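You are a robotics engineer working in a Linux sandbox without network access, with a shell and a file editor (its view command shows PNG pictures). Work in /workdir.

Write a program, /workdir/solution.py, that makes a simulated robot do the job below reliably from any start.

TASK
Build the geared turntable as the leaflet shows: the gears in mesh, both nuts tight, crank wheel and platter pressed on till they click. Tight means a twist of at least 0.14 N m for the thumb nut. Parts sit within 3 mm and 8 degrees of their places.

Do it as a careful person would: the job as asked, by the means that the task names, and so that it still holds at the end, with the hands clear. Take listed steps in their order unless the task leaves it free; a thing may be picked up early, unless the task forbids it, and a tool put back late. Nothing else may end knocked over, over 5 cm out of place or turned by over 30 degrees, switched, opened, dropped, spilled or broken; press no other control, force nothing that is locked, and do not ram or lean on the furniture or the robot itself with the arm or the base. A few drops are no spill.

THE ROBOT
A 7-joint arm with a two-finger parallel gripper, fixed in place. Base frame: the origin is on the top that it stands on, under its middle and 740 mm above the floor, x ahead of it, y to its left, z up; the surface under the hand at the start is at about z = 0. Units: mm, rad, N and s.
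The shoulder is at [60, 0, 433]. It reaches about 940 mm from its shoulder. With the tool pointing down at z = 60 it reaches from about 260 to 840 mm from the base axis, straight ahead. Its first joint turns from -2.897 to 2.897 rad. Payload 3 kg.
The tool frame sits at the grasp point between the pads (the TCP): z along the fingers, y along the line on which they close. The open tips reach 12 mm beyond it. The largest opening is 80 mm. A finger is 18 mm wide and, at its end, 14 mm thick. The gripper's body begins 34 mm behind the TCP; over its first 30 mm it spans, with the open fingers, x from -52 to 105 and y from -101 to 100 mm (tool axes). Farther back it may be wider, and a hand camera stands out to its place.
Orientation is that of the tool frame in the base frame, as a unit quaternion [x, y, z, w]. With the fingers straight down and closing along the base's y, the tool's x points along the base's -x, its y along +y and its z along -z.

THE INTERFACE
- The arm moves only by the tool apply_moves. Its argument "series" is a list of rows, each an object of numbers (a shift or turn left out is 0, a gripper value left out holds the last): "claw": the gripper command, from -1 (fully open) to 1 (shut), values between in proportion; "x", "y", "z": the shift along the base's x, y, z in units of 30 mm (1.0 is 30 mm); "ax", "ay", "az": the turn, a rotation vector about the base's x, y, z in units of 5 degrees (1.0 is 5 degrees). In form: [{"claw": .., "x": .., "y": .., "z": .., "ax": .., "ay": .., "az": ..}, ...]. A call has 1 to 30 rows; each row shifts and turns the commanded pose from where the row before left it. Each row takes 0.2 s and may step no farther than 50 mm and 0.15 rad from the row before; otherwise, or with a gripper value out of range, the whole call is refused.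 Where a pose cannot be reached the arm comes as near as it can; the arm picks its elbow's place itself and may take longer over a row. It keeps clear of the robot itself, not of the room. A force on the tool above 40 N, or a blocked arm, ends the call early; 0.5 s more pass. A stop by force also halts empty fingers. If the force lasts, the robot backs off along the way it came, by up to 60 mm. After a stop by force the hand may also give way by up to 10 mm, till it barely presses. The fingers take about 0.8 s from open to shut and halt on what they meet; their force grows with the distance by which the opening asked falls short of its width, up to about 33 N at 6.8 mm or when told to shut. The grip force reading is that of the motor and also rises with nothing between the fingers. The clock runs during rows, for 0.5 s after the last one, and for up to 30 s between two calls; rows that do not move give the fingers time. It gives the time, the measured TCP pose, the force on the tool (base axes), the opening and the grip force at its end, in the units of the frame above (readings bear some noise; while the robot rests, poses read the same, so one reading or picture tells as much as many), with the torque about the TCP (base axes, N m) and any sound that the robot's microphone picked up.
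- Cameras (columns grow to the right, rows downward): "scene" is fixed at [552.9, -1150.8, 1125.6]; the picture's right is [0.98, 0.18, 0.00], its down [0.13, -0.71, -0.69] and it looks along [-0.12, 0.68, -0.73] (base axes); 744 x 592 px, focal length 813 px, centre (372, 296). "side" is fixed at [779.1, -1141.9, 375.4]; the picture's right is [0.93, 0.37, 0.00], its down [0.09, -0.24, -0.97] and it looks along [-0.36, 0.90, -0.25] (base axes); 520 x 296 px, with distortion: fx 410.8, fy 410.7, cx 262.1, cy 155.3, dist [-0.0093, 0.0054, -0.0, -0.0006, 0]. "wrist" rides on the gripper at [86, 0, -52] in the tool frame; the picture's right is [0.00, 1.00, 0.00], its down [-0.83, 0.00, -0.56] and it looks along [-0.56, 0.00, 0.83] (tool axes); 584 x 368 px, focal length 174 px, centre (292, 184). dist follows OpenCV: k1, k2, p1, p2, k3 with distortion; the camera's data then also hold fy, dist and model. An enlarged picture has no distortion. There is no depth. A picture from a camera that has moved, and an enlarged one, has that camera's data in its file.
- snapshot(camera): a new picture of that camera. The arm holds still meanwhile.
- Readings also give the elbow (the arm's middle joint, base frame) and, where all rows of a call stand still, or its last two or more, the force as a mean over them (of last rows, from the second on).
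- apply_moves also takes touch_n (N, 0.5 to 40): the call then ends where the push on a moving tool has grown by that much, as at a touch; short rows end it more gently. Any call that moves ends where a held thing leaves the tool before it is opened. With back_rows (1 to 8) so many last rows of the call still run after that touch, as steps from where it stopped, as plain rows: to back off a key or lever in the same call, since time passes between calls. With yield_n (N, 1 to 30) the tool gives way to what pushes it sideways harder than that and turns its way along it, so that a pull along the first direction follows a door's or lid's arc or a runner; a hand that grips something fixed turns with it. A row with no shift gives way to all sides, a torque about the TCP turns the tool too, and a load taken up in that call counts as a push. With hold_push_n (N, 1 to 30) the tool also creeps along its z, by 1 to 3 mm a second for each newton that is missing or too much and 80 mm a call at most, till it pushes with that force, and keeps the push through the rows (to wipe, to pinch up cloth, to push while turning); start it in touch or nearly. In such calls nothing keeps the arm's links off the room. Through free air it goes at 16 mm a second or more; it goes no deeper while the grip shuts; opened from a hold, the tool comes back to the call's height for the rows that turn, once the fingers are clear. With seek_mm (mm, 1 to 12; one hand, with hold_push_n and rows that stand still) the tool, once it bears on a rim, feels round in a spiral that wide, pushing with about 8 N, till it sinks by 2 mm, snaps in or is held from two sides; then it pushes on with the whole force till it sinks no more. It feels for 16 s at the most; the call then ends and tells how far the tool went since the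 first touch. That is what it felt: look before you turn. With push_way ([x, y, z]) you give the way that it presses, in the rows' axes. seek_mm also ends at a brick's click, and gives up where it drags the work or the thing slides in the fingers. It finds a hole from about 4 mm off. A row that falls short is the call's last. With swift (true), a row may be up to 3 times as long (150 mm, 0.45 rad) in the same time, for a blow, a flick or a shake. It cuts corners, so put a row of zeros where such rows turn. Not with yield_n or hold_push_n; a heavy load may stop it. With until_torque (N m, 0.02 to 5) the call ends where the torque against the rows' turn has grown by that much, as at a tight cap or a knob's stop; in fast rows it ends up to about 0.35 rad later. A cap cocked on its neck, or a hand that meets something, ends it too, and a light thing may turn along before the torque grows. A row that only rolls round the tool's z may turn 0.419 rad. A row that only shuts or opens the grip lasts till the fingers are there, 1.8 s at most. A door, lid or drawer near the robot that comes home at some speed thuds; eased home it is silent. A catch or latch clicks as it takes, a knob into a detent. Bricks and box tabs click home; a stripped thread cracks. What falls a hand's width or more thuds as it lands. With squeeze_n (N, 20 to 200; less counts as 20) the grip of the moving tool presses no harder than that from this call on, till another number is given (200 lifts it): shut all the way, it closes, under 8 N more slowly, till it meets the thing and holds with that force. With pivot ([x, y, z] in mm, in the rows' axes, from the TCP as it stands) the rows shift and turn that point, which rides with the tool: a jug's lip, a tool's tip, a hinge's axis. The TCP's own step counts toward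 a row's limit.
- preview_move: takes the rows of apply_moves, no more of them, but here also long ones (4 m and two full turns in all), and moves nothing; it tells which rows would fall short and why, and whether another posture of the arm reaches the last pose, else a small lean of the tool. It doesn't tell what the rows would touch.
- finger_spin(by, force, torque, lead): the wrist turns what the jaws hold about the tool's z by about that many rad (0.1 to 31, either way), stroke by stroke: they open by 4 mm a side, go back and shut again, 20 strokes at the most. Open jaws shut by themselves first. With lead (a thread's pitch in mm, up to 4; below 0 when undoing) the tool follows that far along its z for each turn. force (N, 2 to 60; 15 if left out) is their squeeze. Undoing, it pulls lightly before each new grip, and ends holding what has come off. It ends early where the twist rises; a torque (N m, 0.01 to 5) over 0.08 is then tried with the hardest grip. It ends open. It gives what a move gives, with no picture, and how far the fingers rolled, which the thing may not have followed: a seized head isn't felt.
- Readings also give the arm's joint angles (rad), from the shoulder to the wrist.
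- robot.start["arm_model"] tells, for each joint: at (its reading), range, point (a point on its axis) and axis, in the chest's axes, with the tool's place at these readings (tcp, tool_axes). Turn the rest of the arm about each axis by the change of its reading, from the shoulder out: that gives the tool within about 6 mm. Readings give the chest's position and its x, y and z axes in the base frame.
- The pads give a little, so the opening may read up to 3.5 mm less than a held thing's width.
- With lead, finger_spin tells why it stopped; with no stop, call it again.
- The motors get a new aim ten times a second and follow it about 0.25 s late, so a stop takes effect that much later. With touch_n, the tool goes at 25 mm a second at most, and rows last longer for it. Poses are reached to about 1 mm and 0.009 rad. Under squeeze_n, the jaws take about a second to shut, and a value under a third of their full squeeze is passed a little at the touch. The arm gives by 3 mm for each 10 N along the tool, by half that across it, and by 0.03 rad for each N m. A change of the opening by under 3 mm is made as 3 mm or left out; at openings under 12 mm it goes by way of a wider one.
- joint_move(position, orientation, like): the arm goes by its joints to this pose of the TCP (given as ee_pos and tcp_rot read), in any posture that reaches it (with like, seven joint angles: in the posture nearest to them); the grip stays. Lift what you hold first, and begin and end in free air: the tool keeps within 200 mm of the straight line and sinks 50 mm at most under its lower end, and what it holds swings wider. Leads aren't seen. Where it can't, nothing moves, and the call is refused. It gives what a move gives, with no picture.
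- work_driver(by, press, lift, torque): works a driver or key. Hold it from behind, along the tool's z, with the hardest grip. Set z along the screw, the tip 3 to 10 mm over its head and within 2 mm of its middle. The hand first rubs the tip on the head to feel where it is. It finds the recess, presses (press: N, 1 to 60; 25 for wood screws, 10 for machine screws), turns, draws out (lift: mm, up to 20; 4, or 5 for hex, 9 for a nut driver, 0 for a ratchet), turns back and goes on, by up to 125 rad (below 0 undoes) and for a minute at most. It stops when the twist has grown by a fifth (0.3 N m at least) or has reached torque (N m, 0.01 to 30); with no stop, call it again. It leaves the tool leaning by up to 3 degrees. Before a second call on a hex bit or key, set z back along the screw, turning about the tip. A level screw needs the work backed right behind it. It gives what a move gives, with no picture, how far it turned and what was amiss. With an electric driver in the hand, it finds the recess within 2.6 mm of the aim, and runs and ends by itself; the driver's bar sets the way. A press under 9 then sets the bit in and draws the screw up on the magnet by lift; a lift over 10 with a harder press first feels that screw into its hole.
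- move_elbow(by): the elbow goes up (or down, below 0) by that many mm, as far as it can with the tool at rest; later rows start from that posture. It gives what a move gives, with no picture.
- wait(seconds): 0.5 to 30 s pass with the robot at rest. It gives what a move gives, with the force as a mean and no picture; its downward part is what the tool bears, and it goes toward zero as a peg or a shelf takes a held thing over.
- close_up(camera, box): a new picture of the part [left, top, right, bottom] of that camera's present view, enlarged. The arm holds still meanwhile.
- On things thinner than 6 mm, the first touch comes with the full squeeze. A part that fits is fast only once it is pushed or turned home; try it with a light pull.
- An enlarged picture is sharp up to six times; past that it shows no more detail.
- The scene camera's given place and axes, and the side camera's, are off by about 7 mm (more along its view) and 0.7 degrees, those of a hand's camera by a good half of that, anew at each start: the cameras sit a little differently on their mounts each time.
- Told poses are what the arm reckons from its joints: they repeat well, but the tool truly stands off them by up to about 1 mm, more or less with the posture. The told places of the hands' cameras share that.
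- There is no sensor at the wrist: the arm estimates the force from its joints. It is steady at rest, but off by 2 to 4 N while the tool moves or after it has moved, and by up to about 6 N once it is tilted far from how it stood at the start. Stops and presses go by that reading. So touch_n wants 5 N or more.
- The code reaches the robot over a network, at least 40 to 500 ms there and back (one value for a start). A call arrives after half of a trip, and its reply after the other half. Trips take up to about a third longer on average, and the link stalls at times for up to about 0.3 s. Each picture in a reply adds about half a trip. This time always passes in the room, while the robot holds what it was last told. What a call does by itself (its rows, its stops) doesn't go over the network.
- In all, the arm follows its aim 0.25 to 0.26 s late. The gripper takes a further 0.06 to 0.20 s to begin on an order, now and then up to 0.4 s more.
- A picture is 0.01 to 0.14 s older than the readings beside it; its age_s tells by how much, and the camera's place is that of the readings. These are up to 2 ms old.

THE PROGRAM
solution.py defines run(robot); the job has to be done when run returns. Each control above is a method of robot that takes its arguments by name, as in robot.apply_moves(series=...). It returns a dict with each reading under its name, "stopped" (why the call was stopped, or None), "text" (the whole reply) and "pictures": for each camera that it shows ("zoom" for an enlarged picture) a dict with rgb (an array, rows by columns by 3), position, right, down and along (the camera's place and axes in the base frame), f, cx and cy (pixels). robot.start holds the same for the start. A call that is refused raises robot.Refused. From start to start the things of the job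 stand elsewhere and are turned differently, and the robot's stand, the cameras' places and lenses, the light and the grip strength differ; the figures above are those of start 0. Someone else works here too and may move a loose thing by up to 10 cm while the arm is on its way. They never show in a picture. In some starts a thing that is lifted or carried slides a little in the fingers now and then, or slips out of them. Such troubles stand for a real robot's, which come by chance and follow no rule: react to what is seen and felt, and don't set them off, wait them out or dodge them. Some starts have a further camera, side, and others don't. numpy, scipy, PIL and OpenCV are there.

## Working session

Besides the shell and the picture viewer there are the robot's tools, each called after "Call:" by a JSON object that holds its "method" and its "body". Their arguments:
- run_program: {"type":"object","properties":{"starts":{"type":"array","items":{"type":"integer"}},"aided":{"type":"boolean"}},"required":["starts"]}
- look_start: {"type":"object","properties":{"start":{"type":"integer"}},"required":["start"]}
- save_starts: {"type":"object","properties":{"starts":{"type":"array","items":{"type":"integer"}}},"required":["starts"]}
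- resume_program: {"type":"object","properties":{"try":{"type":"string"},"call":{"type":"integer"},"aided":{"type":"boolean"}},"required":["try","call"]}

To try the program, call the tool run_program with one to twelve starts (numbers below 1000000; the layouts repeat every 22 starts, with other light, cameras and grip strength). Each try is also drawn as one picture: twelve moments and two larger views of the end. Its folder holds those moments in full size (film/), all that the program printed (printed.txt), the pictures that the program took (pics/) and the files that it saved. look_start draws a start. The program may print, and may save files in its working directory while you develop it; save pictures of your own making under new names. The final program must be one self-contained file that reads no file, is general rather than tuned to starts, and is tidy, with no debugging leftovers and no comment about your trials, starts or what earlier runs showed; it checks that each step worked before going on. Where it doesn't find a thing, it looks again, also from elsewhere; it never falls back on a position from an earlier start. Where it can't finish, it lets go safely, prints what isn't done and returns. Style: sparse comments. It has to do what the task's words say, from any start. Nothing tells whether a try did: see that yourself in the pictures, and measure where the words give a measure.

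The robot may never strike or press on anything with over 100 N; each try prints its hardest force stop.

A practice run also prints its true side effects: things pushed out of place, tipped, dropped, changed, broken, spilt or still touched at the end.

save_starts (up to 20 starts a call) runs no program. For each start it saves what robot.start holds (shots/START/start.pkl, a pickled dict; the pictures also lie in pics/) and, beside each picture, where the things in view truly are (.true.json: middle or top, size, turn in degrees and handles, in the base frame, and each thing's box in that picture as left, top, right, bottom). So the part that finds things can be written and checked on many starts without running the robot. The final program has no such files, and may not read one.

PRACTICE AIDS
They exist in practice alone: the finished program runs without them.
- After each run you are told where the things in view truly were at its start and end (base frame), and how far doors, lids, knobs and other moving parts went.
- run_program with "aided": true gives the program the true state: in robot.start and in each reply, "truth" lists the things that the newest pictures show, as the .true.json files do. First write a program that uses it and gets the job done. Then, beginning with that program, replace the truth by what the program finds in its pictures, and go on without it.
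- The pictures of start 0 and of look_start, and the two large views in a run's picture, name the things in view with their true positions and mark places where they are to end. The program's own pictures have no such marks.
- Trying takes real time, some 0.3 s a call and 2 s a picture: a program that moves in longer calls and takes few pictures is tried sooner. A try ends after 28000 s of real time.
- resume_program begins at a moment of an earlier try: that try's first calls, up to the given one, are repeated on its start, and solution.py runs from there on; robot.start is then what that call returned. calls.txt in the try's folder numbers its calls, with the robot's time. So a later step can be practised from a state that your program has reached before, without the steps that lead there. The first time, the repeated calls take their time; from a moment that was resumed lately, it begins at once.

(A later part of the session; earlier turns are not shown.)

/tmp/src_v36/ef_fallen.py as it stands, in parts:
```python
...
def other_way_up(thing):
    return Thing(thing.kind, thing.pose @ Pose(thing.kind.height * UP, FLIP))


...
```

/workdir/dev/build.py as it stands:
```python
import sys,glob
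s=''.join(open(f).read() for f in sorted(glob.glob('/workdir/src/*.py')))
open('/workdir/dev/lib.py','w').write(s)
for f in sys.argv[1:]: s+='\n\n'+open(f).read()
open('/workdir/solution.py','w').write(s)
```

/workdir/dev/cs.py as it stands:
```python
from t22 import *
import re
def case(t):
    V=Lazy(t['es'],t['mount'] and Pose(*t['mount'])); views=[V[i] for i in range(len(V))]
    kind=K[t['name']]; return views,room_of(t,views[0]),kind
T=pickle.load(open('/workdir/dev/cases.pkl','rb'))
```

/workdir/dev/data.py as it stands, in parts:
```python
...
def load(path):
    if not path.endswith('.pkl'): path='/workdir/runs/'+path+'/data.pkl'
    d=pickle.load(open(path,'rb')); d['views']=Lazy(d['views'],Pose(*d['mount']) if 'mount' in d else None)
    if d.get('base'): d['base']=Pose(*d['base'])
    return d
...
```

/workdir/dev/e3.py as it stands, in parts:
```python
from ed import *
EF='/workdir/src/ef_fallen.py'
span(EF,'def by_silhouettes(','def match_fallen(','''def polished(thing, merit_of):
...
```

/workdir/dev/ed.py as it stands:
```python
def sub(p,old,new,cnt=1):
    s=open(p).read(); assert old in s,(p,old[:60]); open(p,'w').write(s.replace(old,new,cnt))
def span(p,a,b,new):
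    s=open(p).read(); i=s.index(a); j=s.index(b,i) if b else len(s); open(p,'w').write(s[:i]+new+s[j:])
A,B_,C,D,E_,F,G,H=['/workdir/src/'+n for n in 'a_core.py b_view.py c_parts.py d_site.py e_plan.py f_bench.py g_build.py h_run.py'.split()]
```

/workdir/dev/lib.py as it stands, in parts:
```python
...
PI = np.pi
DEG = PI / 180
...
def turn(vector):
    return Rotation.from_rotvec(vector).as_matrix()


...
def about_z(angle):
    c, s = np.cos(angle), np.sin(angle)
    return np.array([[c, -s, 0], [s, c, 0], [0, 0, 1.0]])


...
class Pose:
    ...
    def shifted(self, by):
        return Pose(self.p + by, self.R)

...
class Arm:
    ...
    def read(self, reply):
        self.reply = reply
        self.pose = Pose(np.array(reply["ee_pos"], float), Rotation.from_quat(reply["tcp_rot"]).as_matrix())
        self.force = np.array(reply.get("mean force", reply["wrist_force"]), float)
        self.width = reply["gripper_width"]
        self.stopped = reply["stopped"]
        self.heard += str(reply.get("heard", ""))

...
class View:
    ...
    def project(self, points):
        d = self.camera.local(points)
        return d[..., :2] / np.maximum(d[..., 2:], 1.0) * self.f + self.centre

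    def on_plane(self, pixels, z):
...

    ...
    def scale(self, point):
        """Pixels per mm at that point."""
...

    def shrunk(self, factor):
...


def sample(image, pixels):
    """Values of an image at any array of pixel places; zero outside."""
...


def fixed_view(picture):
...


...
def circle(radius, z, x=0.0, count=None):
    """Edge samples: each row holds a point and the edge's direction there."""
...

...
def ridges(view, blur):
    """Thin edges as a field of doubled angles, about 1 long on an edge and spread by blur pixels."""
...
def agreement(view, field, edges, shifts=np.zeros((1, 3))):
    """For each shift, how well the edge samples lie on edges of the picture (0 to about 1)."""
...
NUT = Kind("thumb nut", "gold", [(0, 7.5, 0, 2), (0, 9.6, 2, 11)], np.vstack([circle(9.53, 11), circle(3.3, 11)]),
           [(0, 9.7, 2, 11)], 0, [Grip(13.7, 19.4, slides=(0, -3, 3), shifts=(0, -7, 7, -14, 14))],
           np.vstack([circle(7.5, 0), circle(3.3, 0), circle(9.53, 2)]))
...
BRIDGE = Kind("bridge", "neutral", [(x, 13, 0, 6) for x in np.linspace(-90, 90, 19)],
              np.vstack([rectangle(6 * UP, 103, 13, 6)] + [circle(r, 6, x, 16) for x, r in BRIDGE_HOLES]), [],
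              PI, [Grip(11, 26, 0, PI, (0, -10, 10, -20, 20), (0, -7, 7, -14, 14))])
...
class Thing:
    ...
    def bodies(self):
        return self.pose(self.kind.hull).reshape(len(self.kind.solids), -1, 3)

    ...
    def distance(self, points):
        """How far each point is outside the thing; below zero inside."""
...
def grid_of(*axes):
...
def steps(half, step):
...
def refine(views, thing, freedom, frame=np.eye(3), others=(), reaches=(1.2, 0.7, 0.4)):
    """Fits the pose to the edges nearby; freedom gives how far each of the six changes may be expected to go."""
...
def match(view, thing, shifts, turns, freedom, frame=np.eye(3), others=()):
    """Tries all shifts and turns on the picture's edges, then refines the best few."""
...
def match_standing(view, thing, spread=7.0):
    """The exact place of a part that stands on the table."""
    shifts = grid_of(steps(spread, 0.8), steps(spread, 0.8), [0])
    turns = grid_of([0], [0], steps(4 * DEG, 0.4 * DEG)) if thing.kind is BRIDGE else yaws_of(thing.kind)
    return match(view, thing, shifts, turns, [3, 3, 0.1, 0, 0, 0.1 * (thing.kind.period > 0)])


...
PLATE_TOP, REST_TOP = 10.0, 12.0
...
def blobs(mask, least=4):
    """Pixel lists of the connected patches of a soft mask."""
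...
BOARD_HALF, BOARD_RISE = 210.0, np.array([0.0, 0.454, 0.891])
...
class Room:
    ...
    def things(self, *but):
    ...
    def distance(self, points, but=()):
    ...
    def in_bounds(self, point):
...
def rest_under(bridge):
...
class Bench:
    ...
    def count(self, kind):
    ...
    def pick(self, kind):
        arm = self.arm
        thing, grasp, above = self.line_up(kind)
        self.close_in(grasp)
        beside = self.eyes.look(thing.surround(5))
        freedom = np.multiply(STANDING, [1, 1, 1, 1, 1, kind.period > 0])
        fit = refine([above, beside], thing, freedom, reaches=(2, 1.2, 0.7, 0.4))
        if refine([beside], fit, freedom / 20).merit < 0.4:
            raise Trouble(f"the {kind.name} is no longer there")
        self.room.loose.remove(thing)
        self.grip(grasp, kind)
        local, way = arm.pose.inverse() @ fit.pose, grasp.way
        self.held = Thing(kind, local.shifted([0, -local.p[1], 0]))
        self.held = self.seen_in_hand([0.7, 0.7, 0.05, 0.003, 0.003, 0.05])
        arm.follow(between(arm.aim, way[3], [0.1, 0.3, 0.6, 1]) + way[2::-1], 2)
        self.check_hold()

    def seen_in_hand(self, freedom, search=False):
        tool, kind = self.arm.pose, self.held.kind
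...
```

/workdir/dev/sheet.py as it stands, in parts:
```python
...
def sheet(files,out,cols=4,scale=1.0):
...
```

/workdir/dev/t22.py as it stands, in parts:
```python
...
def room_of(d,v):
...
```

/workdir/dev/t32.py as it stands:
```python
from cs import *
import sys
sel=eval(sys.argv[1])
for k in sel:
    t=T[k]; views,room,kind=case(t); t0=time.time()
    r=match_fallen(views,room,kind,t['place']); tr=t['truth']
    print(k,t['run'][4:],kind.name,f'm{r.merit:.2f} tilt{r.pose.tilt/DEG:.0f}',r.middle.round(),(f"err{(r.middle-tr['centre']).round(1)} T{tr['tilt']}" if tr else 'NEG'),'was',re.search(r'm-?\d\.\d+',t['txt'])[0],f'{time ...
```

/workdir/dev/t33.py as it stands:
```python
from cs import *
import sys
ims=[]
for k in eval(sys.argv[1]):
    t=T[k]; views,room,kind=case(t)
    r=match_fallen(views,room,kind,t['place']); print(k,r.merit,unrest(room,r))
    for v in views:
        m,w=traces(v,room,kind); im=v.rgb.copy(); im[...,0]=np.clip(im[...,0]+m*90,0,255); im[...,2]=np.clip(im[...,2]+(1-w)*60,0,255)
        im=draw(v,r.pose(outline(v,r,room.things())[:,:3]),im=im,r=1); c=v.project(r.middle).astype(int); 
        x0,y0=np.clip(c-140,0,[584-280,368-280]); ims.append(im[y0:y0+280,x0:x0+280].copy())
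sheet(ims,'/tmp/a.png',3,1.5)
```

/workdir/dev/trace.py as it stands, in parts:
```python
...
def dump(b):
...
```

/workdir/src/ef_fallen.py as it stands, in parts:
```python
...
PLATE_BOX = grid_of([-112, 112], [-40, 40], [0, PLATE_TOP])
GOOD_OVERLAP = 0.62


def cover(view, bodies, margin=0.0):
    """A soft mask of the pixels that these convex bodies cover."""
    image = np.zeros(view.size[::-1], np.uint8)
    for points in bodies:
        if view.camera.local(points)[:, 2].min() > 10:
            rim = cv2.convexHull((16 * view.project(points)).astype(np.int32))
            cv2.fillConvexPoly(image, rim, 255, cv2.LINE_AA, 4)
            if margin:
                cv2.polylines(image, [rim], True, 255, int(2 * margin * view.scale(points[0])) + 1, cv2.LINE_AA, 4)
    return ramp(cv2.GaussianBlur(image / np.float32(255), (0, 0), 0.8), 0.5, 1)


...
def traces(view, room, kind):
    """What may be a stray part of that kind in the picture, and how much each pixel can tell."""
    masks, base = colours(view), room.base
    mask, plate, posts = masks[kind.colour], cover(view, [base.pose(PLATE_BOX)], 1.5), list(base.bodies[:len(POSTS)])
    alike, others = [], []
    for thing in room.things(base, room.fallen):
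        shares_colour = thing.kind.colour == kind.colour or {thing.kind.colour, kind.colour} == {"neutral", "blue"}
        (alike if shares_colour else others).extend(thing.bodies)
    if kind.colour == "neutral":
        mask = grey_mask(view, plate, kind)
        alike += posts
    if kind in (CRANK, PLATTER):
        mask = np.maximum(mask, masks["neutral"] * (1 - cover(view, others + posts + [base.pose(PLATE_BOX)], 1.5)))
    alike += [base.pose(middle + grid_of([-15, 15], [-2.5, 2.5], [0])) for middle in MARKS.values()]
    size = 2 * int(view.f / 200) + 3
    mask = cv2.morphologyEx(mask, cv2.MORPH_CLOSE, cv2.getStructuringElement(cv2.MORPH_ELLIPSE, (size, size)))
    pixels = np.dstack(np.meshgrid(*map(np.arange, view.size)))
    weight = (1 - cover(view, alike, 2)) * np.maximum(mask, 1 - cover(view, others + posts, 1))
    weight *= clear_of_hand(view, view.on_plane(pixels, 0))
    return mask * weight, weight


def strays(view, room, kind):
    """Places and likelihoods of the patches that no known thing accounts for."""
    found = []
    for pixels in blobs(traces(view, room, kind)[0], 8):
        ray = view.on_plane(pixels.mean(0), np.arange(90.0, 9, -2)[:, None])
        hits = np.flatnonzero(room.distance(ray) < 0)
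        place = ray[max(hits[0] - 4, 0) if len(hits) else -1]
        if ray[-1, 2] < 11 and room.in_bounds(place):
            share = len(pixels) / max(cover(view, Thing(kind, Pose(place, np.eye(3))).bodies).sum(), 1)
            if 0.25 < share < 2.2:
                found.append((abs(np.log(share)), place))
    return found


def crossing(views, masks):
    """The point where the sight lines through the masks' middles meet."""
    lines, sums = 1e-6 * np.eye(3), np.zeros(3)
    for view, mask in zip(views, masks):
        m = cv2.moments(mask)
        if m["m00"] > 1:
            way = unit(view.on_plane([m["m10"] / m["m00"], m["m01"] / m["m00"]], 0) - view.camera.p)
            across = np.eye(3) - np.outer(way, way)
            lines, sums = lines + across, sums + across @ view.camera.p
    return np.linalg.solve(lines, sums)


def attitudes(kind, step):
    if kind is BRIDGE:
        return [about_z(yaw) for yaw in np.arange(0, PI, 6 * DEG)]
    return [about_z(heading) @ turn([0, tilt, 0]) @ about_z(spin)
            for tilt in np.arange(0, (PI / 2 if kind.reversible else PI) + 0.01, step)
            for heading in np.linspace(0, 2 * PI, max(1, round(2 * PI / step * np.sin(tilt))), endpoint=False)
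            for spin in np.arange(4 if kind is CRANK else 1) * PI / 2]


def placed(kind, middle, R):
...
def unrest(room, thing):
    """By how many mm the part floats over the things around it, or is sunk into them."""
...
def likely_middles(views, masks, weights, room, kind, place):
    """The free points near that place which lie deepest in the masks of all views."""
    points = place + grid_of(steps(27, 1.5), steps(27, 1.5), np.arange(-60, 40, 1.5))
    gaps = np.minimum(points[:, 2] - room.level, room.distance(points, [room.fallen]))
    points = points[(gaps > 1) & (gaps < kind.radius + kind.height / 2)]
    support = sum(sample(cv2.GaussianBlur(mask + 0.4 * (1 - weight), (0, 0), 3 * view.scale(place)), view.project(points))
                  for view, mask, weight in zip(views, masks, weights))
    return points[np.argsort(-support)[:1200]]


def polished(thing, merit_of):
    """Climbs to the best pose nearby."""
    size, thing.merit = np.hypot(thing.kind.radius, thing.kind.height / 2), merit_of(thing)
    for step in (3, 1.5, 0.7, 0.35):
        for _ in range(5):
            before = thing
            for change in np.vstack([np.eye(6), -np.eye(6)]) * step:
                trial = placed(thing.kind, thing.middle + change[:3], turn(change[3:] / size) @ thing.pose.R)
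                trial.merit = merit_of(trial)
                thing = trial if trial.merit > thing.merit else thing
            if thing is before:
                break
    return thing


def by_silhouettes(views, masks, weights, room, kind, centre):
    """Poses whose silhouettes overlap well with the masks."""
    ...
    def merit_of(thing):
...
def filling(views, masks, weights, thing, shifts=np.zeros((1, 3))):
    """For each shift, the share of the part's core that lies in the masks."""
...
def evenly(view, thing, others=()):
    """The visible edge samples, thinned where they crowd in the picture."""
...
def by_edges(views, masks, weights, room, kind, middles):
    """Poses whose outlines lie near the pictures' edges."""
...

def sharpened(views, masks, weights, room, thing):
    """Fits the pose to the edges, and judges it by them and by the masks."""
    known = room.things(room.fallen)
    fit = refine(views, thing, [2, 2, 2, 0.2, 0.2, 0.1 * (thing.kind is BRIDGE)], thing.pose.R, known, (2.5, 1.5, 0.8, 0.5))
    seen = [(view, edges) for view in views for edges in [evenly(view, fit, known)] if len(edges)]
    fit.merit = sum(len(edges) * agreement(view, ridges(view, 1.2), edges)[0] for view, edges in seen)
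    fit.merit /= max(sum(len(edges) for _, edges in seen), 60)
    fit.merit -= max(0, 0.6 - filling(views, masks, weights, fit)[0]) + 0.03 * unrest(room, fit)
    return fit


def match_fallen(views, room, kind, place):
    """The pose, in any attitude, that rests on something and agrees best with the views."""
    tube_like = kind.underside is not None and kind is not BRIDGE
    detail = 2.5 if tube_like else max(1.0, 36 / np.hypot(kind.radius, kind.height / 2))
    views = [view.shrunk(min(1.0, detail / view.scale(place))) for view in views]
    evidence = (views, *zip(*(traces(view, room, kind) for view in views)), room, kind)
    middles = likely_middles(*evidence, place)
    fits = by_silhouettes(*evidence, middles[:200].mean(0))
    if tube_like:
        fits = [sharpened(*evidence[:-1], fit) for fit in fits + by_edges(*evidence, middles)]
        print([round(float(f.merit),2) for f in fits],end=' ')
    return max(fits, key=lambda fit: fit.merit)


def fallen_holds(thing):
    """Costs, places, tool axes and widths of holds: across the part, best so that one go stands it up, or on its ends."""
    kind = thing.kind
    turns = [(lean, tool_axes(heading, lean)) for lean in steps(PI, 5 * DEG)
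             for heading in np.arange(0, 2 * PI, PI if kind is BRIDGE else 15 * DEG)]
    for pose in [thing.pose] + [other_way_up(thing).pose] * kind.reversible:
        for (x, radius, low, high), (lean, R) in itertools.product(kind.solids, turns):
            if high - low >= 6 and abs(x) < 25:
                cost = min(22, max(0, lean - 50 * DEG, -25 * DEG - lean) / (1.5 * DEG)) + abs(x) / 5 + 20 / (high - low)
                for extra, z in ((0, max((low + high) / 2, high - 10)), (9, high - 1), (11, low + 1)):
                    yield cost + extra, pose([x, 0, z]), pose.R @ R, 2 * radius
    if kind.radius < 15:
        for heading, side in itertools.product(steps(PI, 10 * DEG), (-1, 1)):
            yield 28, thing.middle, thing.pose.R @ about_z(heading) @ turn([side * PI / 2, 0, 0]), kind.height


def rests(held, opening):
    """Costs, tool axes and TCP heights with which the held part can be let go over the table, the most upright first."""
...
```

```bash
cd /workdir/dev; python3 - <<'E'
from ed import *
EF='/workdir/src/ef_fallen.py'
sub(EF,"grid_of(steps(27, 1.5), steps(27, 1.5), np.arange(-60, 40, 1.5))","grid_of(steps(33, 1.5), steps(33, 1.5), steps(42, 1.5))")
sub(EF,"        print([round(float(f.merit),2) for f in fits],end=' ')\n","")
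E
cd ..; python3 dev/build.py; cd dev; export OMP_NUM_THREADS=1; (python3 t32.py "[k for k in range(0,100,2) if T[k]['name']!='bridge']" >/tmp/o1 &  python3 t32.py "[k for k in range(1,100,2) if T[k]['name']!='bridge']" > /tmp/o2; wait); cat /tmp/o1 /tmp/o2 | sort -n | awk '/NEG/{printf "%s:%s:%s ", $1,$3,($4 ~ /^m/ ? $4:$5); next} {a[n++]=$0} END{print ""; for(i=0;i<n;i++) print a[i]}' | sed 's/ \+/ /g' | cut -c1-900
```

```text
1:pillar:m-0.36 2:pillar:m-0.25 3:pillar:m-0.07 10:pillar:m-0.16 11:pillar:m0.41 27:pillar:m-0.23 28:pillar:m0.11 36:thumb:m0.75 37:double:m0.94 64:pillar:m-0.20 65:pillar:m0.10 66:pillar:m0.16 67:pillar:m0.38 68:pillar:m-0.19 69:pillar:m0.01 72:short:m-0.22 73:short:m-0.32 74:short:m-0.05 75:short:m0.02 77:short:m-0.36 79:short:m-0.18 80:short:m-0.04 81:short:m-0.39 82:short:m-0.49 83:short:m0.22 84:short:m-0.33 86:short:m0.20 87:short:m0.09 88:short:m0.01 89:short:m0.64 90:short:m-0.13 91:short:m-0.17 92:short:m-0.33 
0 start16 pillar m0.71 tilt90 [299. 553. 6.] err[ 0.6 -0.2 -1.1] T90 was m0.77 7s
4 start16 thumb nut m0.62 tilt89 [176. 401. 9.] err[ 0.5 0.1 -0.5] T90 was m0.95 9s
5 start17 short spacer m0.66 tilt90 [463. 71. 7.] err[-0.2 -0. 0.4] T90 was m0.78 6s
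6 start0 pillar m-0.24 tilt91 [ 437. -159. 5.] err[ 23.6 1.4 -22.3] T0 was m0.44 7s
7 start0 pillar m0.70 tilt90 [ 583. -340. 7.] err[ 1.4 0.3 -0.5] T90 was m0.85 7s
8 start1 long spacer m0.77 tilt1 [ 565. -148. 12.] err[ 0.6 0.4 -0.6] T0 was m0.79 7s
9 start1 pillar m0.63 tilt71 [492. -95. 12.] err[0.6 0.2 0.4] T70 was m0.46 7s
12 start1 drive gear m0.91 tilt89 [ 433. -152. 16.] err[ 0. 0.9 -0.3] T88 was m0.91 2s
13 start1 drive gear m0.93 tilt104 [ 378. -187. 10.] err[ 0.8 0.1 -0.4] T103 was m0.93 1s
14 start1 drive gear m0.93 tilt103 [ 377. -181. 10.] err[ 0.5 0.9 -0.1] T103 was m0.93 1s
15 start1 crank wheel m0.87 tilt156 [ 437. -232. 12.] err[0.3 0.2 0.5] T151 was m0.83 2s
24 start1 double gear m0.94 tilt5 [ 498. -224. 18.] err[ 0.4 -0.6 -0. ] T0 was m0.94 1s
25 start10 long spacer m0.71 tilt91 [522. 306. 7.] err[ 1.1 -0.9 -0.2] T90 was m0.91 6s
26 start10 drive gear m0.91 tilt1 [492. 201. 34.] err[ 0.1 -0.6 0.6] T0 was m0.91 2s
38 start12 pillar m0.73 tilt90 [130. 672. 6.] err[-0.4 0.5 -0.7] T90 was m0.90 7s
39 start12 pillar m0.76 tilt90 [224. 679. 6.] err[ 0.2 -0.2 -0.8] T90 was m0.90 7s
40 start12 pillar m0.77 tilt90 [248. 680. 7.] err[-0.4 -0.4 -0.4] T90 was m0.90 7s
41 start12 pillar m0.73 tilt90 [254. 641. 6.] err[-0.5 0.4 -0.5] T90 was m0.90 7s
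42 start16 platter gear m0.93 tilt17 [100. 503. 20.] err[ 1.3 0.1 -0.1] T15 was m0.93 2s
43 start16 pillar m0.67 tilt89 [117. 335. 6.] err[ 0.2 -0.2 -0.6] T90 was m0.78 7s
44 start18 thumb nut m0.75 tilt1 [598. 218. 56.] err[-0.5 -0. 0.4] T0 was m0.50 9s
45 start18 thumb nut m0.78 tilt1 [598. 218. 57.] err[-0.6 0.1 0.6] T0 was m0.50 9s
46 start18 thumb nut m0.79 tilt1 [598. 218. 57.] err[-0.7 -0. 0.7] T0 was m0.67 9s
47 start18 thumb nut m0.81 tilt1 [600. 219. 57.] err[-0.4 -0. 0.6] T0 was m0.31 9s
48 start18 thumb nut m0.75 tilt2 [599. 219. 57.] err[-0.6 -0.3 0.8] T0 was m0.72 9s
58 start2 platter gear m0.91 tilt28 [614. 219. 24.] err[-0.2 0.8 -0.1] T25 was m0.91 2s
59 start20 drive gear m0.92 tilt1 [477. 208. 32.] err[-0. 0.1 -0.7] T0 was m0.92 2s
60 start20 thumb nut m0.69 tilt179 [542. 229. 55.] err[ 0.4 -0.2 -0.9] T180 was m0.77 10s
61 start20 thumb nut m0.69 tilt179 [543. 229. 55.] err[-0.5 0.5 -0.8] T180 was m0.77 9s
62 start20 thumb nut m0.68 tilt179 [542. 228. 55.] err[-0. 0.5 -0.7] T180 was m0.79 11s
63 start6 pillar m0.69 tilt0 [464. 219. 26.] err[-0.3 0.1 -1. ] T0 was m0.27 8s
70 start8 drive gear m0.93 tilt103 [574. 467. 11.] err[0.5 0.5 0.9] T103 was m0.93 2s
71 start8 short spacer m0.73 tilt90 [498. 222. 8.] err[-0.4 0.1 0.7] T90 was m0.38 6s
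76 start8 short spacer m0.75 tilt90 [498. 222. 8.] err[-0.3 0.4 0.8] T90 was m0.17 6s
78 start8 short spacer m0.70 tilt89 [498. 222. 8.] err[-0.1 0.3 0.7] T90 was m0.28 6s
85 start8 short spacer m0.70 tilt89 [498. 222. 8.] err[-0.4 0.4 0.9] T90 was m0.22 6s
99 start8 thumb nut m0.61 tilt90 [500. 329. 21.] err[0.5 0. 0.8] T90 was m0.90 9s
```

```bash
cd /workdir/dev; cat > t35.py <<'E'
from data import *
ims=[]
for s in range(22):
    st=pickle.load(open(f'/workdir/shots/{s if s<22 else s}/start.pkl','rb')) if glob.glob(f'/workdir/shots/{s}/start.pkl') else None
    if st is None: continue
    v=fixed_view(st['pictures']['scene']); g=np.dstack(np.meshgrid(np.arange(-200,1000,4.),np.arange(900,-900,-4.)))
    im=sample(v.rgb.astype(np.float32),v.project(np.dstack([g,np.zeros(g.shape[:2])]))).astype(np.uint8).copy()
    for r in (400,620): cv2.circle(im,(65,225),r//4,(0,255,255),1)
    ims.append(im)
sheet(ims,'/tmp/a.png',8,0.8)
E
python3 t35.py
```

```text
(no output)
```

View /tmp/a.png

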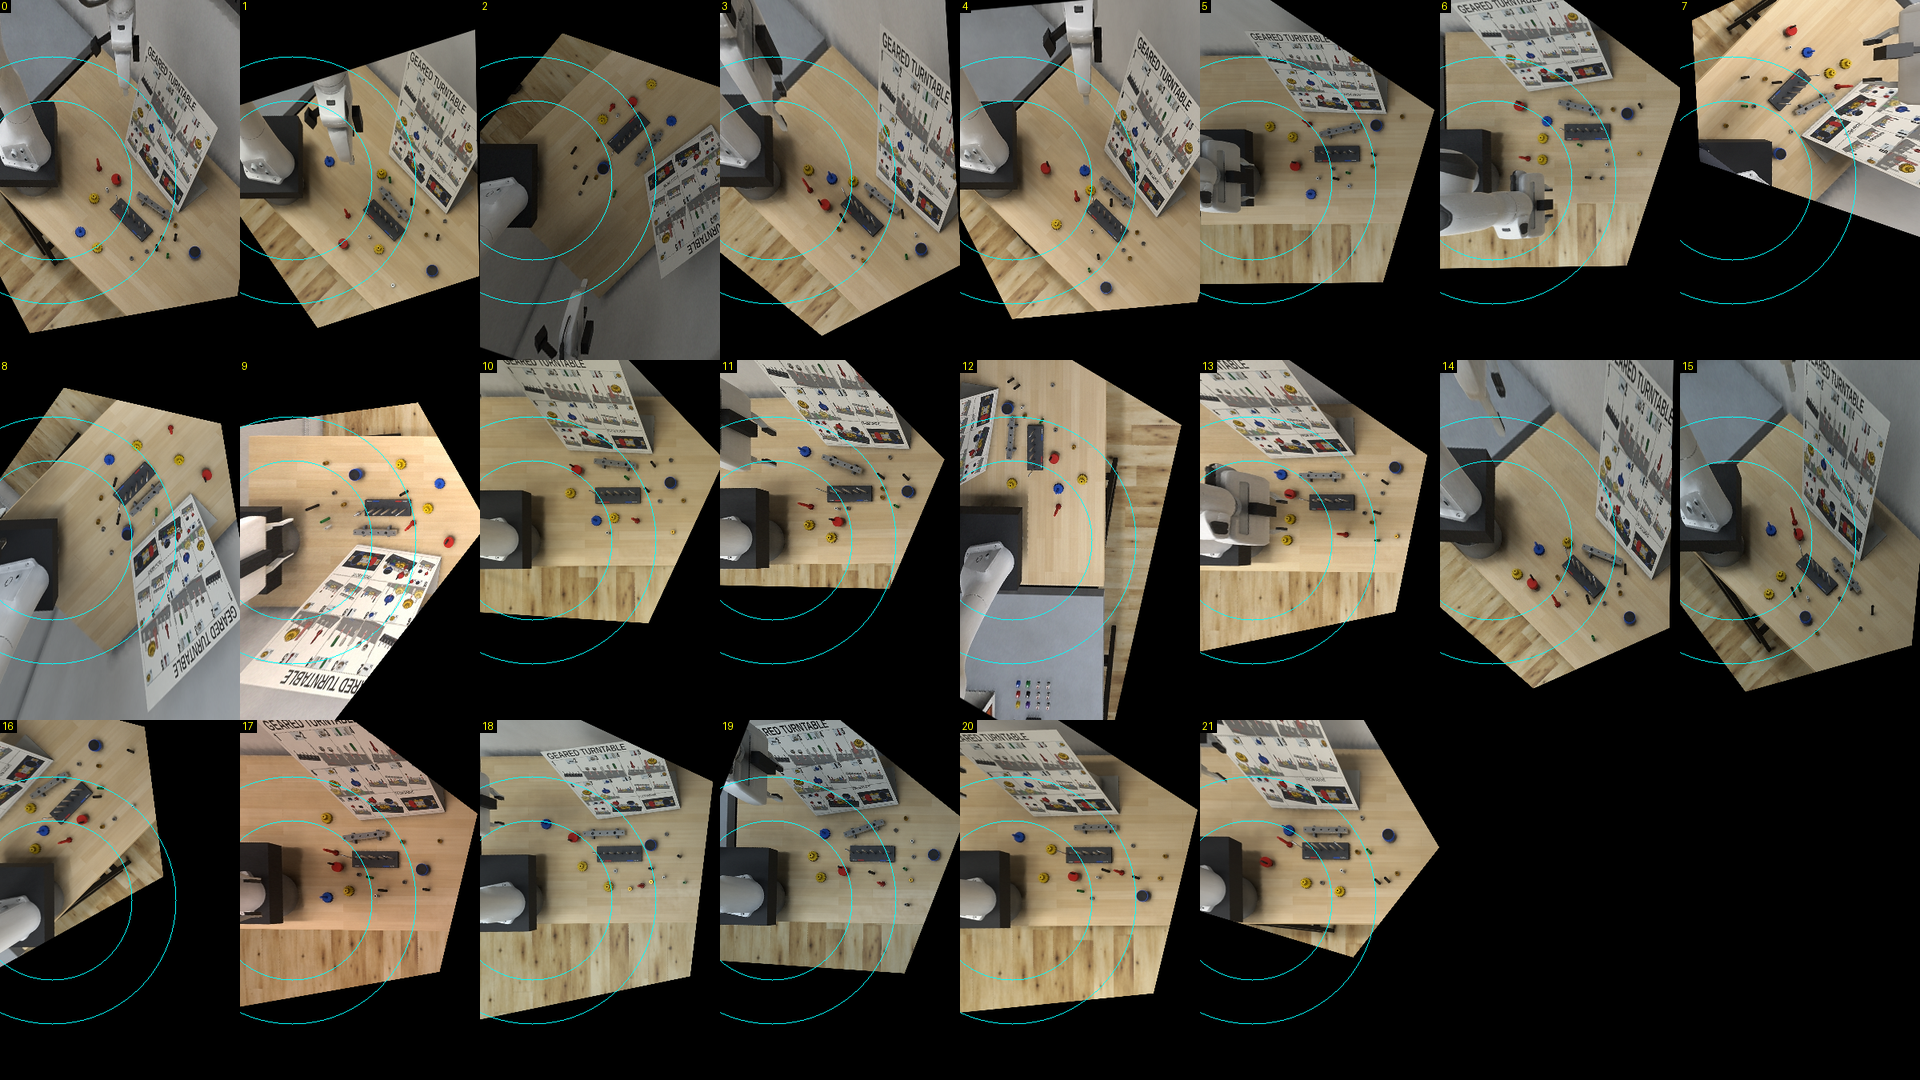

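```bash
cd /workdir/dev; cat > e4.py <<'E'
from ed import *
EF='/workdir/src/ef_fallen.py'
sub(C,"return self.pose(self.kind.hull).reshape(len(self.kind.solids), -1, 3)","return self.pose(self.kind.hull).reshape(1 if self.kind is BRIDGE else len(self.kind.solids), -1, 3)")
sub(C,'''    return match(view, thing, shifts, turns, [3, 3, 0.1, 0, 0, 0.1 * (thing.kind.period > 0)])
''','''    freedom = [3, 3, 0.1, 0, 0, 0.1 * (thing.kind.period > 0)]
    fit = match(view, thing, shifts, turns, freedom)
    if thing.kind is NUT and match(view, other_way_up(thing), shifts, turns, freedom).merit > fit.merit:
        fit.merit = 0.0
    return fit
''')
sub(C,'"""The exact place of a part that stands on the table."""','"""The exact place of a part that stands on the table; a nut that is upside down does not count."""')
sub(EF,'''        return [about_z(yaw) for yaw in np.arange(0, PI, 6 * DEG)]''','''        return [about_z(yaw) @ turn([roll, 0, 0]) for yaw, roll in grid_of(np.arange(0, PI, 5 * DEG), np.arange(6) * PI / 6)]''')
sub(EF,"turn(change[3:] / size) @ thing.pose.R)","thing.pose.R @ turn(change[3:] / size))")
sub(EF,"    size, thing.merit = np.hypot(thing.kind.radius, thing.kind.height / 2), merit_of(thing)\n","    size, thing.merit = np.ptp(thing.kind.hull, axis=0)[[[1, 2], [0, 2], [0, 1]]].max(1) / 2, merit_of(thing)\n")
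span(EF,'def strays(','def crossing(','''def strays(view, room, kind):
    """Places of the patches that no known thing accounts for, each with how far its size is off."""
    found, size = [], int(6 * view.scale(room.base.pose.p)) | 1
    mask = cv2.morphologyEx(traces(view, room, kind)[0], cv2.MORPH_OPEN, disc(size))
    for pixels in blobs(cv2.morphologyEx(mask, cv2.MORPH_CLOSE, disc(5 * size if kind is BRIDGE else size)), 8):
        ray = view.on_plane(pixels.mean(0), np.arange(90.0, 9, -2)[:, None])
        hits = np.flatnonzero(room.distance(ray) < 0)
        place = ray[max(hits[0] - 4, 0) if len(hits) else -1]
        if ray[-1, 2] < 11 and room.in_bounds(place):
            share = len(pixels) / max(cover(view, placed(kind, place, np.eye(3)).bodies).sum(), 1)
            if 0.2 < share < 3:
                found.append((abs(np.log(share)), place))
    return found


''')
sub(EF,'''    size = 2 * int(view.f / 200) + 3
    mask = cv2.morphologyEx(mask, cv2.MORPH_CLOSE, cv2.getStructuringElement(cv2.MORPH_ELLIPSE, (size, size)))
''','''    mask = cv2.morphologyEx(mask, cv2.MORPH_CLOSE, disc(2 * int(view.f / 200) + 3))
''')
sub(EF,'def cover(','''def disc(size):
    return cv2.getStructuringElement(cv2.MORPH_ELLIPSE, (size, size))


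def cover(''')
span(EF,'def match_fallen(','def fallen_holds(','''def match_fallen(views, room, kind, place):
    """The part, in any attitude, that rests on something near that place and agrees with the views; or None."""
    plain = kind.underside is not None
    detail = 2.5 if plain else max(1.0, 36 / np.hypot(kind.radius, kind.height / 2))
    views = [view.shrunk(min(1.0, detail / view.scale(place))) for view in views]
    evidence = (views, *zip(*(traces(view, room, kind) for view in views)), room)
    middles = place[None] if kind is BRIDGE else likely_middles(*evidence, kind, place)
    fits = by_silhouettes(*evidence, kind, middles[:200].mean(0))
    if plain:
        fits += [] if kind is BRIDGE else by_edges(*evidence, kind, middles)
        fits = [sharpened(*evidence, fit) for fit in fits]
    best = max(fits, key=lambda fit: fit.merit)
    return best if best.merit > (GOOD_OUTLINE if plain else GOOD_OVERLAP) else None


''')
sub(EF,"GOOD_OVERLAP = 0.62","GOOD_OUTLINE, GOOD_OVERLAP = 0.48, 0.62")
sub(EF,"[2, 2, 2, 0.2, 0.2, 0.1 * (thing.kind is BRIDGE)]","[2, 2, 2, 0.2, 0.03, 0.03] if thing.kind is BRIDGE else [2, 2, 2, 0.2, 0.2, 0]")
E
python3 e4.py; cd ..; python3 dev/build.py; cd dev; python3 - <<'E'
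s=open('cs.py').read()
s=s.replace("kind=K[t['name']]; return views,room_of(t,views[0]),kind","kind=K[t['name']]; r=room_of(t,views[0]); r.rest=REST[t['run']]; return views,r,kind")
s+='''
import os,lib
if not os.path.exists('/workdir/dev/rests.pkl'): pickle.dump({},open('/workdir/dev/rests.pkl','wb'))
_R=pickle.load(open('/workdir/dev/rests.pkl','rb'))
for run in {t['run'] for t in T}-set(_R):
    _R[run]=next((p,R) for e in load(run)['views'].es for n,p,R in e['loose'] if n=='bridge'); pickle.dump(_R,open('/workdir/dev/rests.pkl','wb'))
REST={k:rest_under(Thing(BRIDGE,Pose(*v))) for k,v in _R.items()}
lib.GOOD_OUTLINE=lib.GOOD_OVERLAP=-9
'''
open('cs.py','w').write(s)
E
export OMP_NUM_THREADS=1; python3 t32.py "[0]"; (python3 t32.py "[16,17,20,29,31,32,33,34]" >/tmp/o1 &  python3 t32.py "[49,50,52,54,56,93,94,95,96]" > /tmp/o2; wait); cat /tmp/o1 /tmp/o2 | sed 's/ \+/ /g'
```

```text
0 start16 pillar m0.71 tilt90 [299. 553.   6.] err[ 0.6 -0.2 -1.1] T90 was m0.77 7s
16 start1 bridge m0.29 tilt12 [ 520. -159. 15.] err[ 28.4 -74.1 3.7] T74 was m0.28 8s
17 start1 bridge m0.10 tilt0 [ 527. -166. 4.] err[ 35.3 -80.8 -7.3] T74 was m0.30 7s
20 start1 bridge m0.10 tilt4 [ 529. -166. 5.] err[ 36.9 -81. -6.2] T74 was m0.26 7s
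29 start10 bridge m0.79 tilt180 [504. 258. 13.] err[ 0.5 -1.6 -0.5] T180 was m0.32 6s
31 start10 bridge m0.66 tilt1 [498. 262. 5.] err[-4.6 1.5 -7.6] T180 was m0.35 7s
32 start10 bridge m0.78 tilt0 [504. 258. 13.] err[ 0.5 -1.6 -0.3] T180 was m0.24 7s
33 start10 bridge m0.56 tilt20 [497. 263. 3.] err[ -5.8 3.1 -10.5] T180 was m0.31 8s
34 start10 bridge m0.80 tilt0 [504. 259. 13.] err[ 0.5 -1.4 -0.4] T180 was m0.32 7s
49 start2 bridge m0.84 tilt0 [567. 215. 12.] err[-0.6 1.3 -0.7] T0 was m0.28 6s
50 start2 bridge m0.82 tilt0 [567. 215. 13.] err[-1. 1.2 -0.3] T0 was m0.36 6s
52 start2 bridge m0.36 tilt0 [557. 206. 13.] err[-10.6 -8.3 -0.5] T0 was m0.34 7s
54 start2 bridge m0.85 tilt0 [567. 215. 12.] err[-0.6 1.2 -0.6] T0 was m0.28 7s
56 start2 bridge m0.83 tilt0 [567. 215. 12.] err[-0.9 1.4 -0.7] T0 was m0.33 7s
93 start8 bridge m-0.19 tilt162 [495. 256. 43.] err[-19.5 -92.9 27. ] T90 was m0.09 8s
94 start8 bridge m-0.32 tilt169 [522. 271. 38.] err[ 7. -77.5 21.9] T90 was m0.15 7s
95 start8 bridge m-0.19 tilt11 [489. 255. 20.] err[ -8.7 -24.4 7.4] T180 was m0.16 8s
96 start8 bridge m0.15 tilt3 [538. 312. 4.] err[ 22.6 -36.8 -12. ] T90 was m0.25 7s
```

```bash
cd /workdir/dev; sed -e 's/x0,y0=np.clip.*$/ims.append(im)/' -e 's/3,1.5)/3,0.9)/' t33.py > t36.py; python3 t36.py "[16,31,52,95]"
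```

```text
16 0.28580241542078644 0
31 0.6613282530223011 1.3085215728129551
52 0.362249150394594 0
95 -0.1883164443596572 0.4501639744671251
```

View /tmp/a.png

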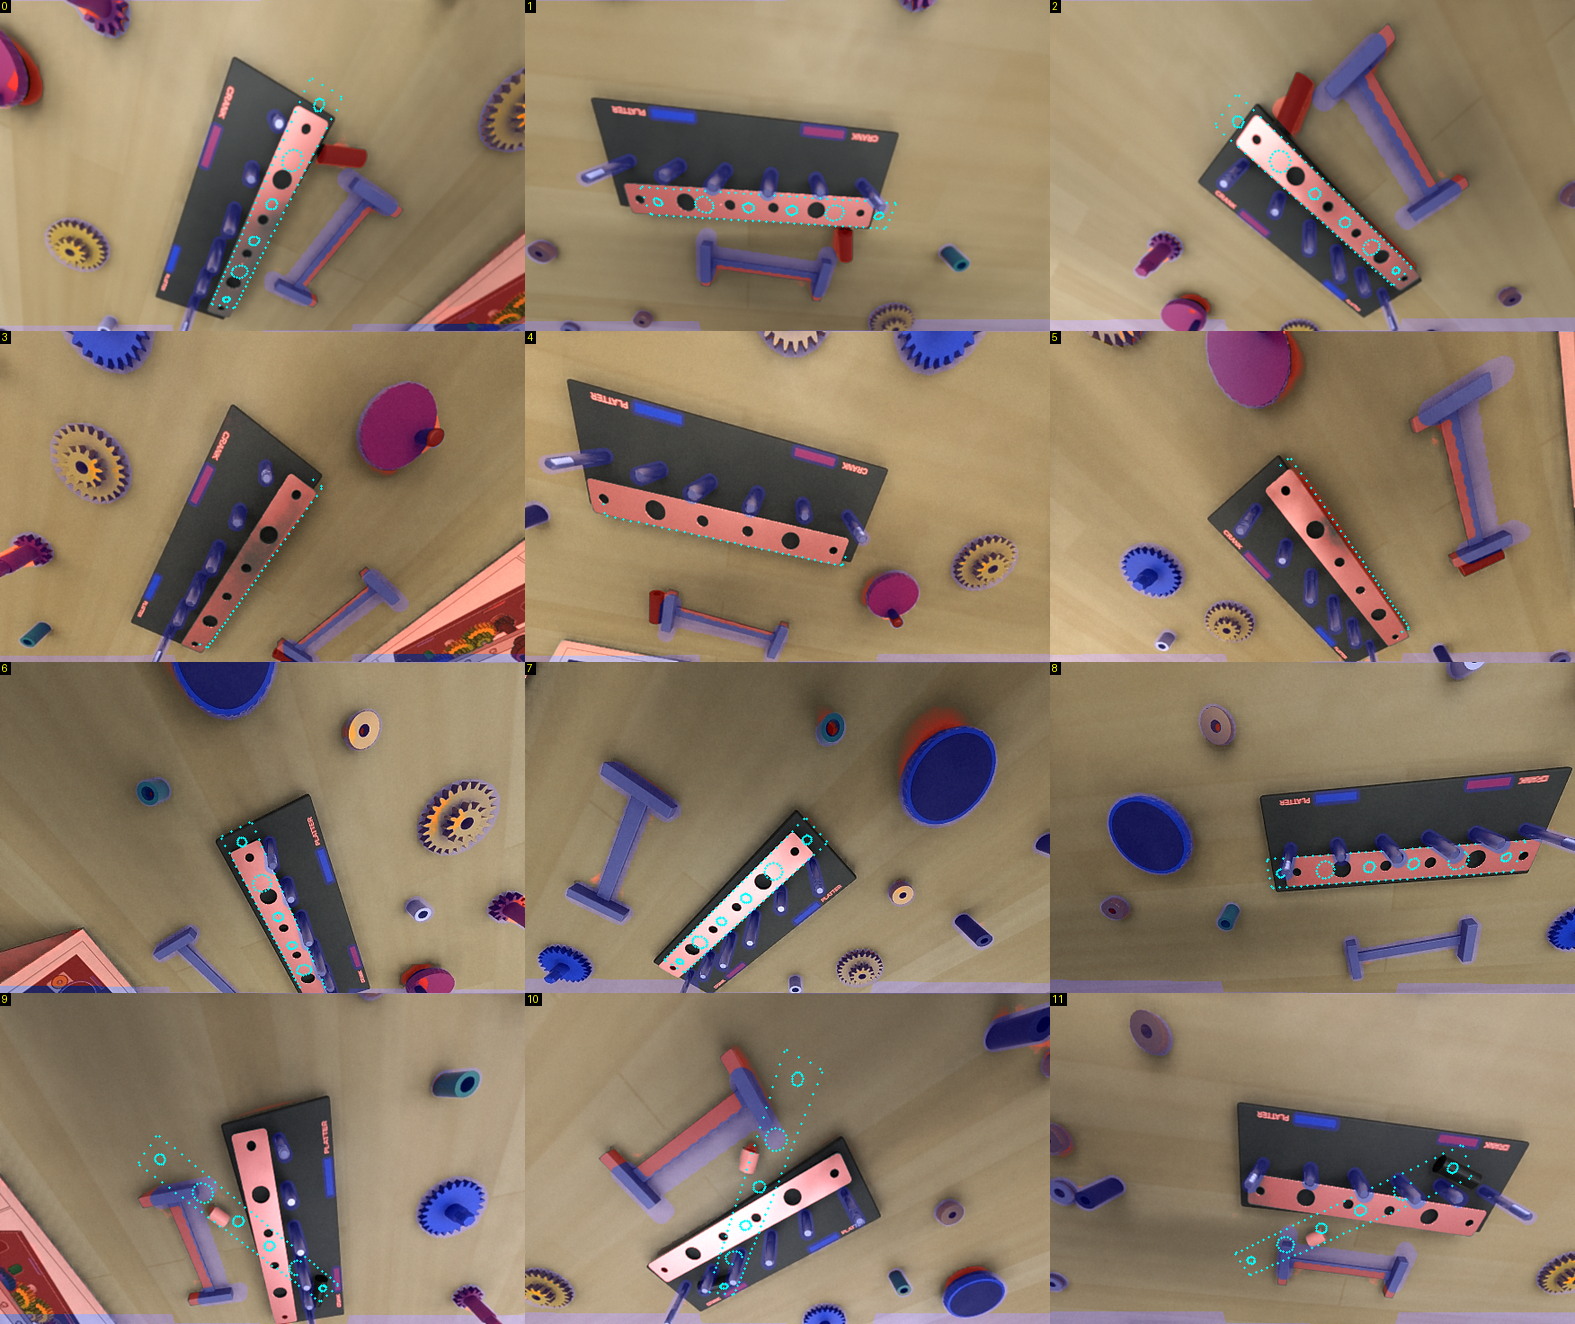

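```bash
cd /workdir/dev; python3 - <<'E'
from data import *
for run in ('036_start1','036_start10','036_start8','036_start2','036_start6','036_start14','036_start16','036_start18','036_start20','036_start0','036_start12','036_start5'):
    V=load(run)['views']; last=None; out=[]
    for i,e in enumerate(V.es):
        b=[p for n,p,R in e['loose'] if n=='bridge']
        k=tuple(np.round(b[0]).tolist()) if b else None
        if k!=last: out.append((i,k)); last=k
    print(run,out[:4])
E
```

```text
036_start1 [(30, (568.0, -113.0, 12.0)), (253, (567.0, -114.0, 12.0)), (254, None)]
036_start10 [(28, (495.0, 384.0, 12.0)), (179, (495.0, 383.0, 12.0)), (180, None)]
036_start8 [(27, (538.0, 228.0, 13.0)), (581, None)]
036_start2 [(29, (652.0, 157.0, 12.0)), (162, (653.0, 156.0, 12.0)), (163, None)]
036_start6 [(28, (517.0, 347.0, 11.0))]
036_start14 [(28, (610.0, -90.0, 12.0)), (191, (610.0, -89.0, 12.0)), (192, None)]
036_start16 [(26, (58.0, 569.0, 12.0)), (254, (59.0, 569.0, 12.0)), (255, None), (258, (58.0, 568.0, 12.0))]
036_start18 [(26, (430.0, 332.0, 12.0)), (197, None)]
036_start20 [(26, (491.0, 362.0, 11.0)), (221, None)]
036_start0 [(30, (597.0, -166.0, 12.0)), (194, None)]
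036_start12 [(28, (52.0, 501.0, 12.0))]
036_start5 [(31, (523.0, 244.0, 12.0))]
```

```bash
cd /workdir/dev; cat > e5.py <<'E'
from ed import *
EF='/workdir/src/ef_fallen.py'
sub(F,'''        self.held = self.seen_in_hand([0.7, 0.7, 0.05, 0.003, 0.003, 0.05])
''','''        self.held = self.seen_in_hand([0.7, 0.7, 0.05, 0.003, 0.003, 0.05])
        if kind is BRIDGE and fit.pose.p[2] > REST_TOP / 2:
            # Closing fingers may draw the rest along with the bridge.
            self.room.rest += rest_under(Thing(kind, arm.pose @ self.held.pose))
''')
sub(EF,'''        alike += posts
''','''        alike += posts + ([room.leaflet(grid_of([-BOARD_HALF, BOARD_HALF], [0], [0]) + 290 * BOARD_RISE * [[[0]], [[1]]]).reshape(-1, 3)] if room.leaflet else [])
''') if 0 else None
sub(EF,'''    alike, others = [], []
''','''    alike, others = [room.leaflet(BOARD)] if room.leaflet else [], []
''')
sub(EF,'''GOOD_OUTLINE,''','''BOARD = np.array([(x, 0, 0) + h * BOARD_RISE for x in (-BOARD_HALF, BOARD_HALF) for h in (0, 120)])
GOOD_OUTLINE,''')
span(EF,'def sharpened(','def match_fallen(','''def sharpened(views, masks, weights, room, thing):
    """Fits the pose to the edges, and judges it by them and by the masks."""
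    known, fields, freedom = room.things(room.fallen), [ridges(view, 1.2) for view in views], [2, 2, 2, 0.2, 0.2, 0]

    def on_edges(part, shifts=np.zeros((1, 3))):
        seen = [evenly(view, part, known) for view in views]
        total = sum(len(edges) * agreement(view, field, edges, shifts) for view, field, edges in zip(views, fields, seen) if len(edges))
        return (total + np.zeros(len(shifts))) / max(sum(map(len, seen)), 0.6 * sum(len(evenly(view, part)) for view in views), 60)

    if thing.kind is BRIDGE:
        slides, freedom = steps(30, 0.7)[:, None] * thing.pose.R[:, 0], [2, 2, 2, 0.2, 0.03, 0.03]
        thing = refine(views, thing, freedom, thing.pose.R, known, (2.5,))
        thing.pose = thing.pose.shifted(slides[np.argmax(on_edges(thing, slides))])
    fit = refine(views, thing, freedom, thing.pose.R, known, (2.5, 1.5, 0.8, 0.5))
    fit.merit = on_edges(fit)[0] - max(0, 0.6 - filling(views, masks, weights, fit)[0]) - 0.03 * unrest(room, fit)
    return fit


''')
s=open('cs.py').read()
s=s.replace("r.rest=REST[t['run']];","r.rest=REST[t['run']]+(REST2[t['run']] if kind is BRIDGE else []);")
s+='''
_R=pickle.load(open('/workdir/dev/rests2.pkl','rb')) if os.path.exists('/workdir/dev/rests2.pkl') else {}
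for run in {t['run'] for t in T if t['name']=='bridge'}-set(_R):
    _R[run]=next((lambda P:(P.p,P.R))(Pose(*e['tool'])@Pose(*e['held'][1:])) for e in load(run)['views'].es if e.get('held') and e['held'][0]=='bridge'); pickle.dump(_R,open('/workdir/dev/rests2.pkl','wb'))
REST2={k:rest_under(Thing(BRIDGE,Pose(*v))) for k,v in _R.items()}
'''
open('cs.py','w').write(s)
E
python3 e5.py; cd ..; python3 dev/build.py; cd dev; export OMP_NUM_THREADS=1; python3 t32.py "[0]"; (python3 t32.py "[16,17,18,19,20,29,30,31,32,33,34]" >/tmp/o1 &  python3 t32.py "[49,50,51,52,53,54,56,93,94,95,96,97]" > /tmp/o2; wait); cat /tmp/o1 /tmp/o2 | sed 's/ \+/ /g'
```

```text
0 start16 pillar m0.71 tilt90 [299. 553.   6.] err[ 0.6 -0.2 -1.1] T90 was m0.77 7s
16 start1 bridge m0.73 tilt1 [ 532. -170. 13.] err[ 40. -85.3 1.7] T74 was m0.28 10s
17 start1 bridge m0.73 tilt179 [ 532. -170. 13.] err[ 39.8 -85.3 1.6] T74 was m0.30 10s
18 start1 bridge m-1.98 tilt102 [ 391. -634. 92.] NEG was m-0.82 9s
19 start1 bridge m-0.10 tilt49 [155. -95. 101.] NEG was m0.47 9s
20 start1 bridge m0.71 tilt179 [ 532. -170. 12.] err[ 40. -85.4 1.1] T74 was m0.26 9s
29 start10 bridge m0.78 tilt180 [504. 258. 13.] err[ 0.5 -1.6 -0.5] T180 was m0.32 8s
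30 start10 bridge m-1.86 tilt104 [ 696. -161. 87.] NEG was m-0.83 9s
31 start10 bridge m0.79 tilt0 [503. 258. 13.] err[ 0.4 -1.5 -0.1] T180 was m0.35 8s
32 start10 bridge m0.78 tilt0 [504. 258. 13.] err[ 0.5 -1.6 -0.3] T180 was m0.24 8s
33 start10 bridge m0.78 tilt0 [503. 258. 13.] err[ 0.1 -1.6 -0.3] T180 was m0.31 10s
34 start10 bridge m0.80 tilt0 [504. 259. 13.] err[ 0.5 -1.4 -0.4] T180 was m0.32 9s
49 start2 bridge m0.84 tilt180 [567. 215. 12.] err[-0.6 1.3 -0.7] T0 was m0.28 8s
50 start2 bridge m0.82 tilt0 [567. 215. 13.] err[-1. 1.2 -0.3] T0 was m0.36 9s
51 start2 bridge m-0.09 tilt31 [183. 80. 109.] NEG was m0.61 7s
52 start2 bridge m0.82 tilt180 [567. 215. 12.] err[-0.8 1.3 -0.7] T0 was m0.34 8s
53 start2 bridge m0.03 tilt17 [ 91. 182. 57.] NEG was m0.53 8s
54 start2 bridge m0.85 tilt0 [567. 215. 12.] err[-0.6 1.2 -0.6] T0 was m0.28 9s
56 start2 bridge m0.83 tilt0 [567. 215. 12.] err[-0.9 1.4 -0.7] T0 was m0.33 8s
93 start8 bridge m0.78 tilt0 [498. 279. 13.] err[-17.2 -70. -2.6] T90 was m0.09 8s
94 start8 bridge m0.81 tilt0 [498. 279. 14.] err[-17.2 -69.9 -2.4] T90 was m0.15 8s
95 start8 bridge m0.78 tilt1 [498. 279. 14.] err[-0.4 0.2 0.6] T180 was m0.16 8s
96 start8 bridge m0.37 tilt1 [522. 302. 14.] err[ 6.9 -47.2 -1.5] T90 was m0.25 8s
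97 start8 bridge m0.79 tilt1 [498. 279. 13.] err[-17.2 -69.8 -2.6] T90 was m0.09 9s
```

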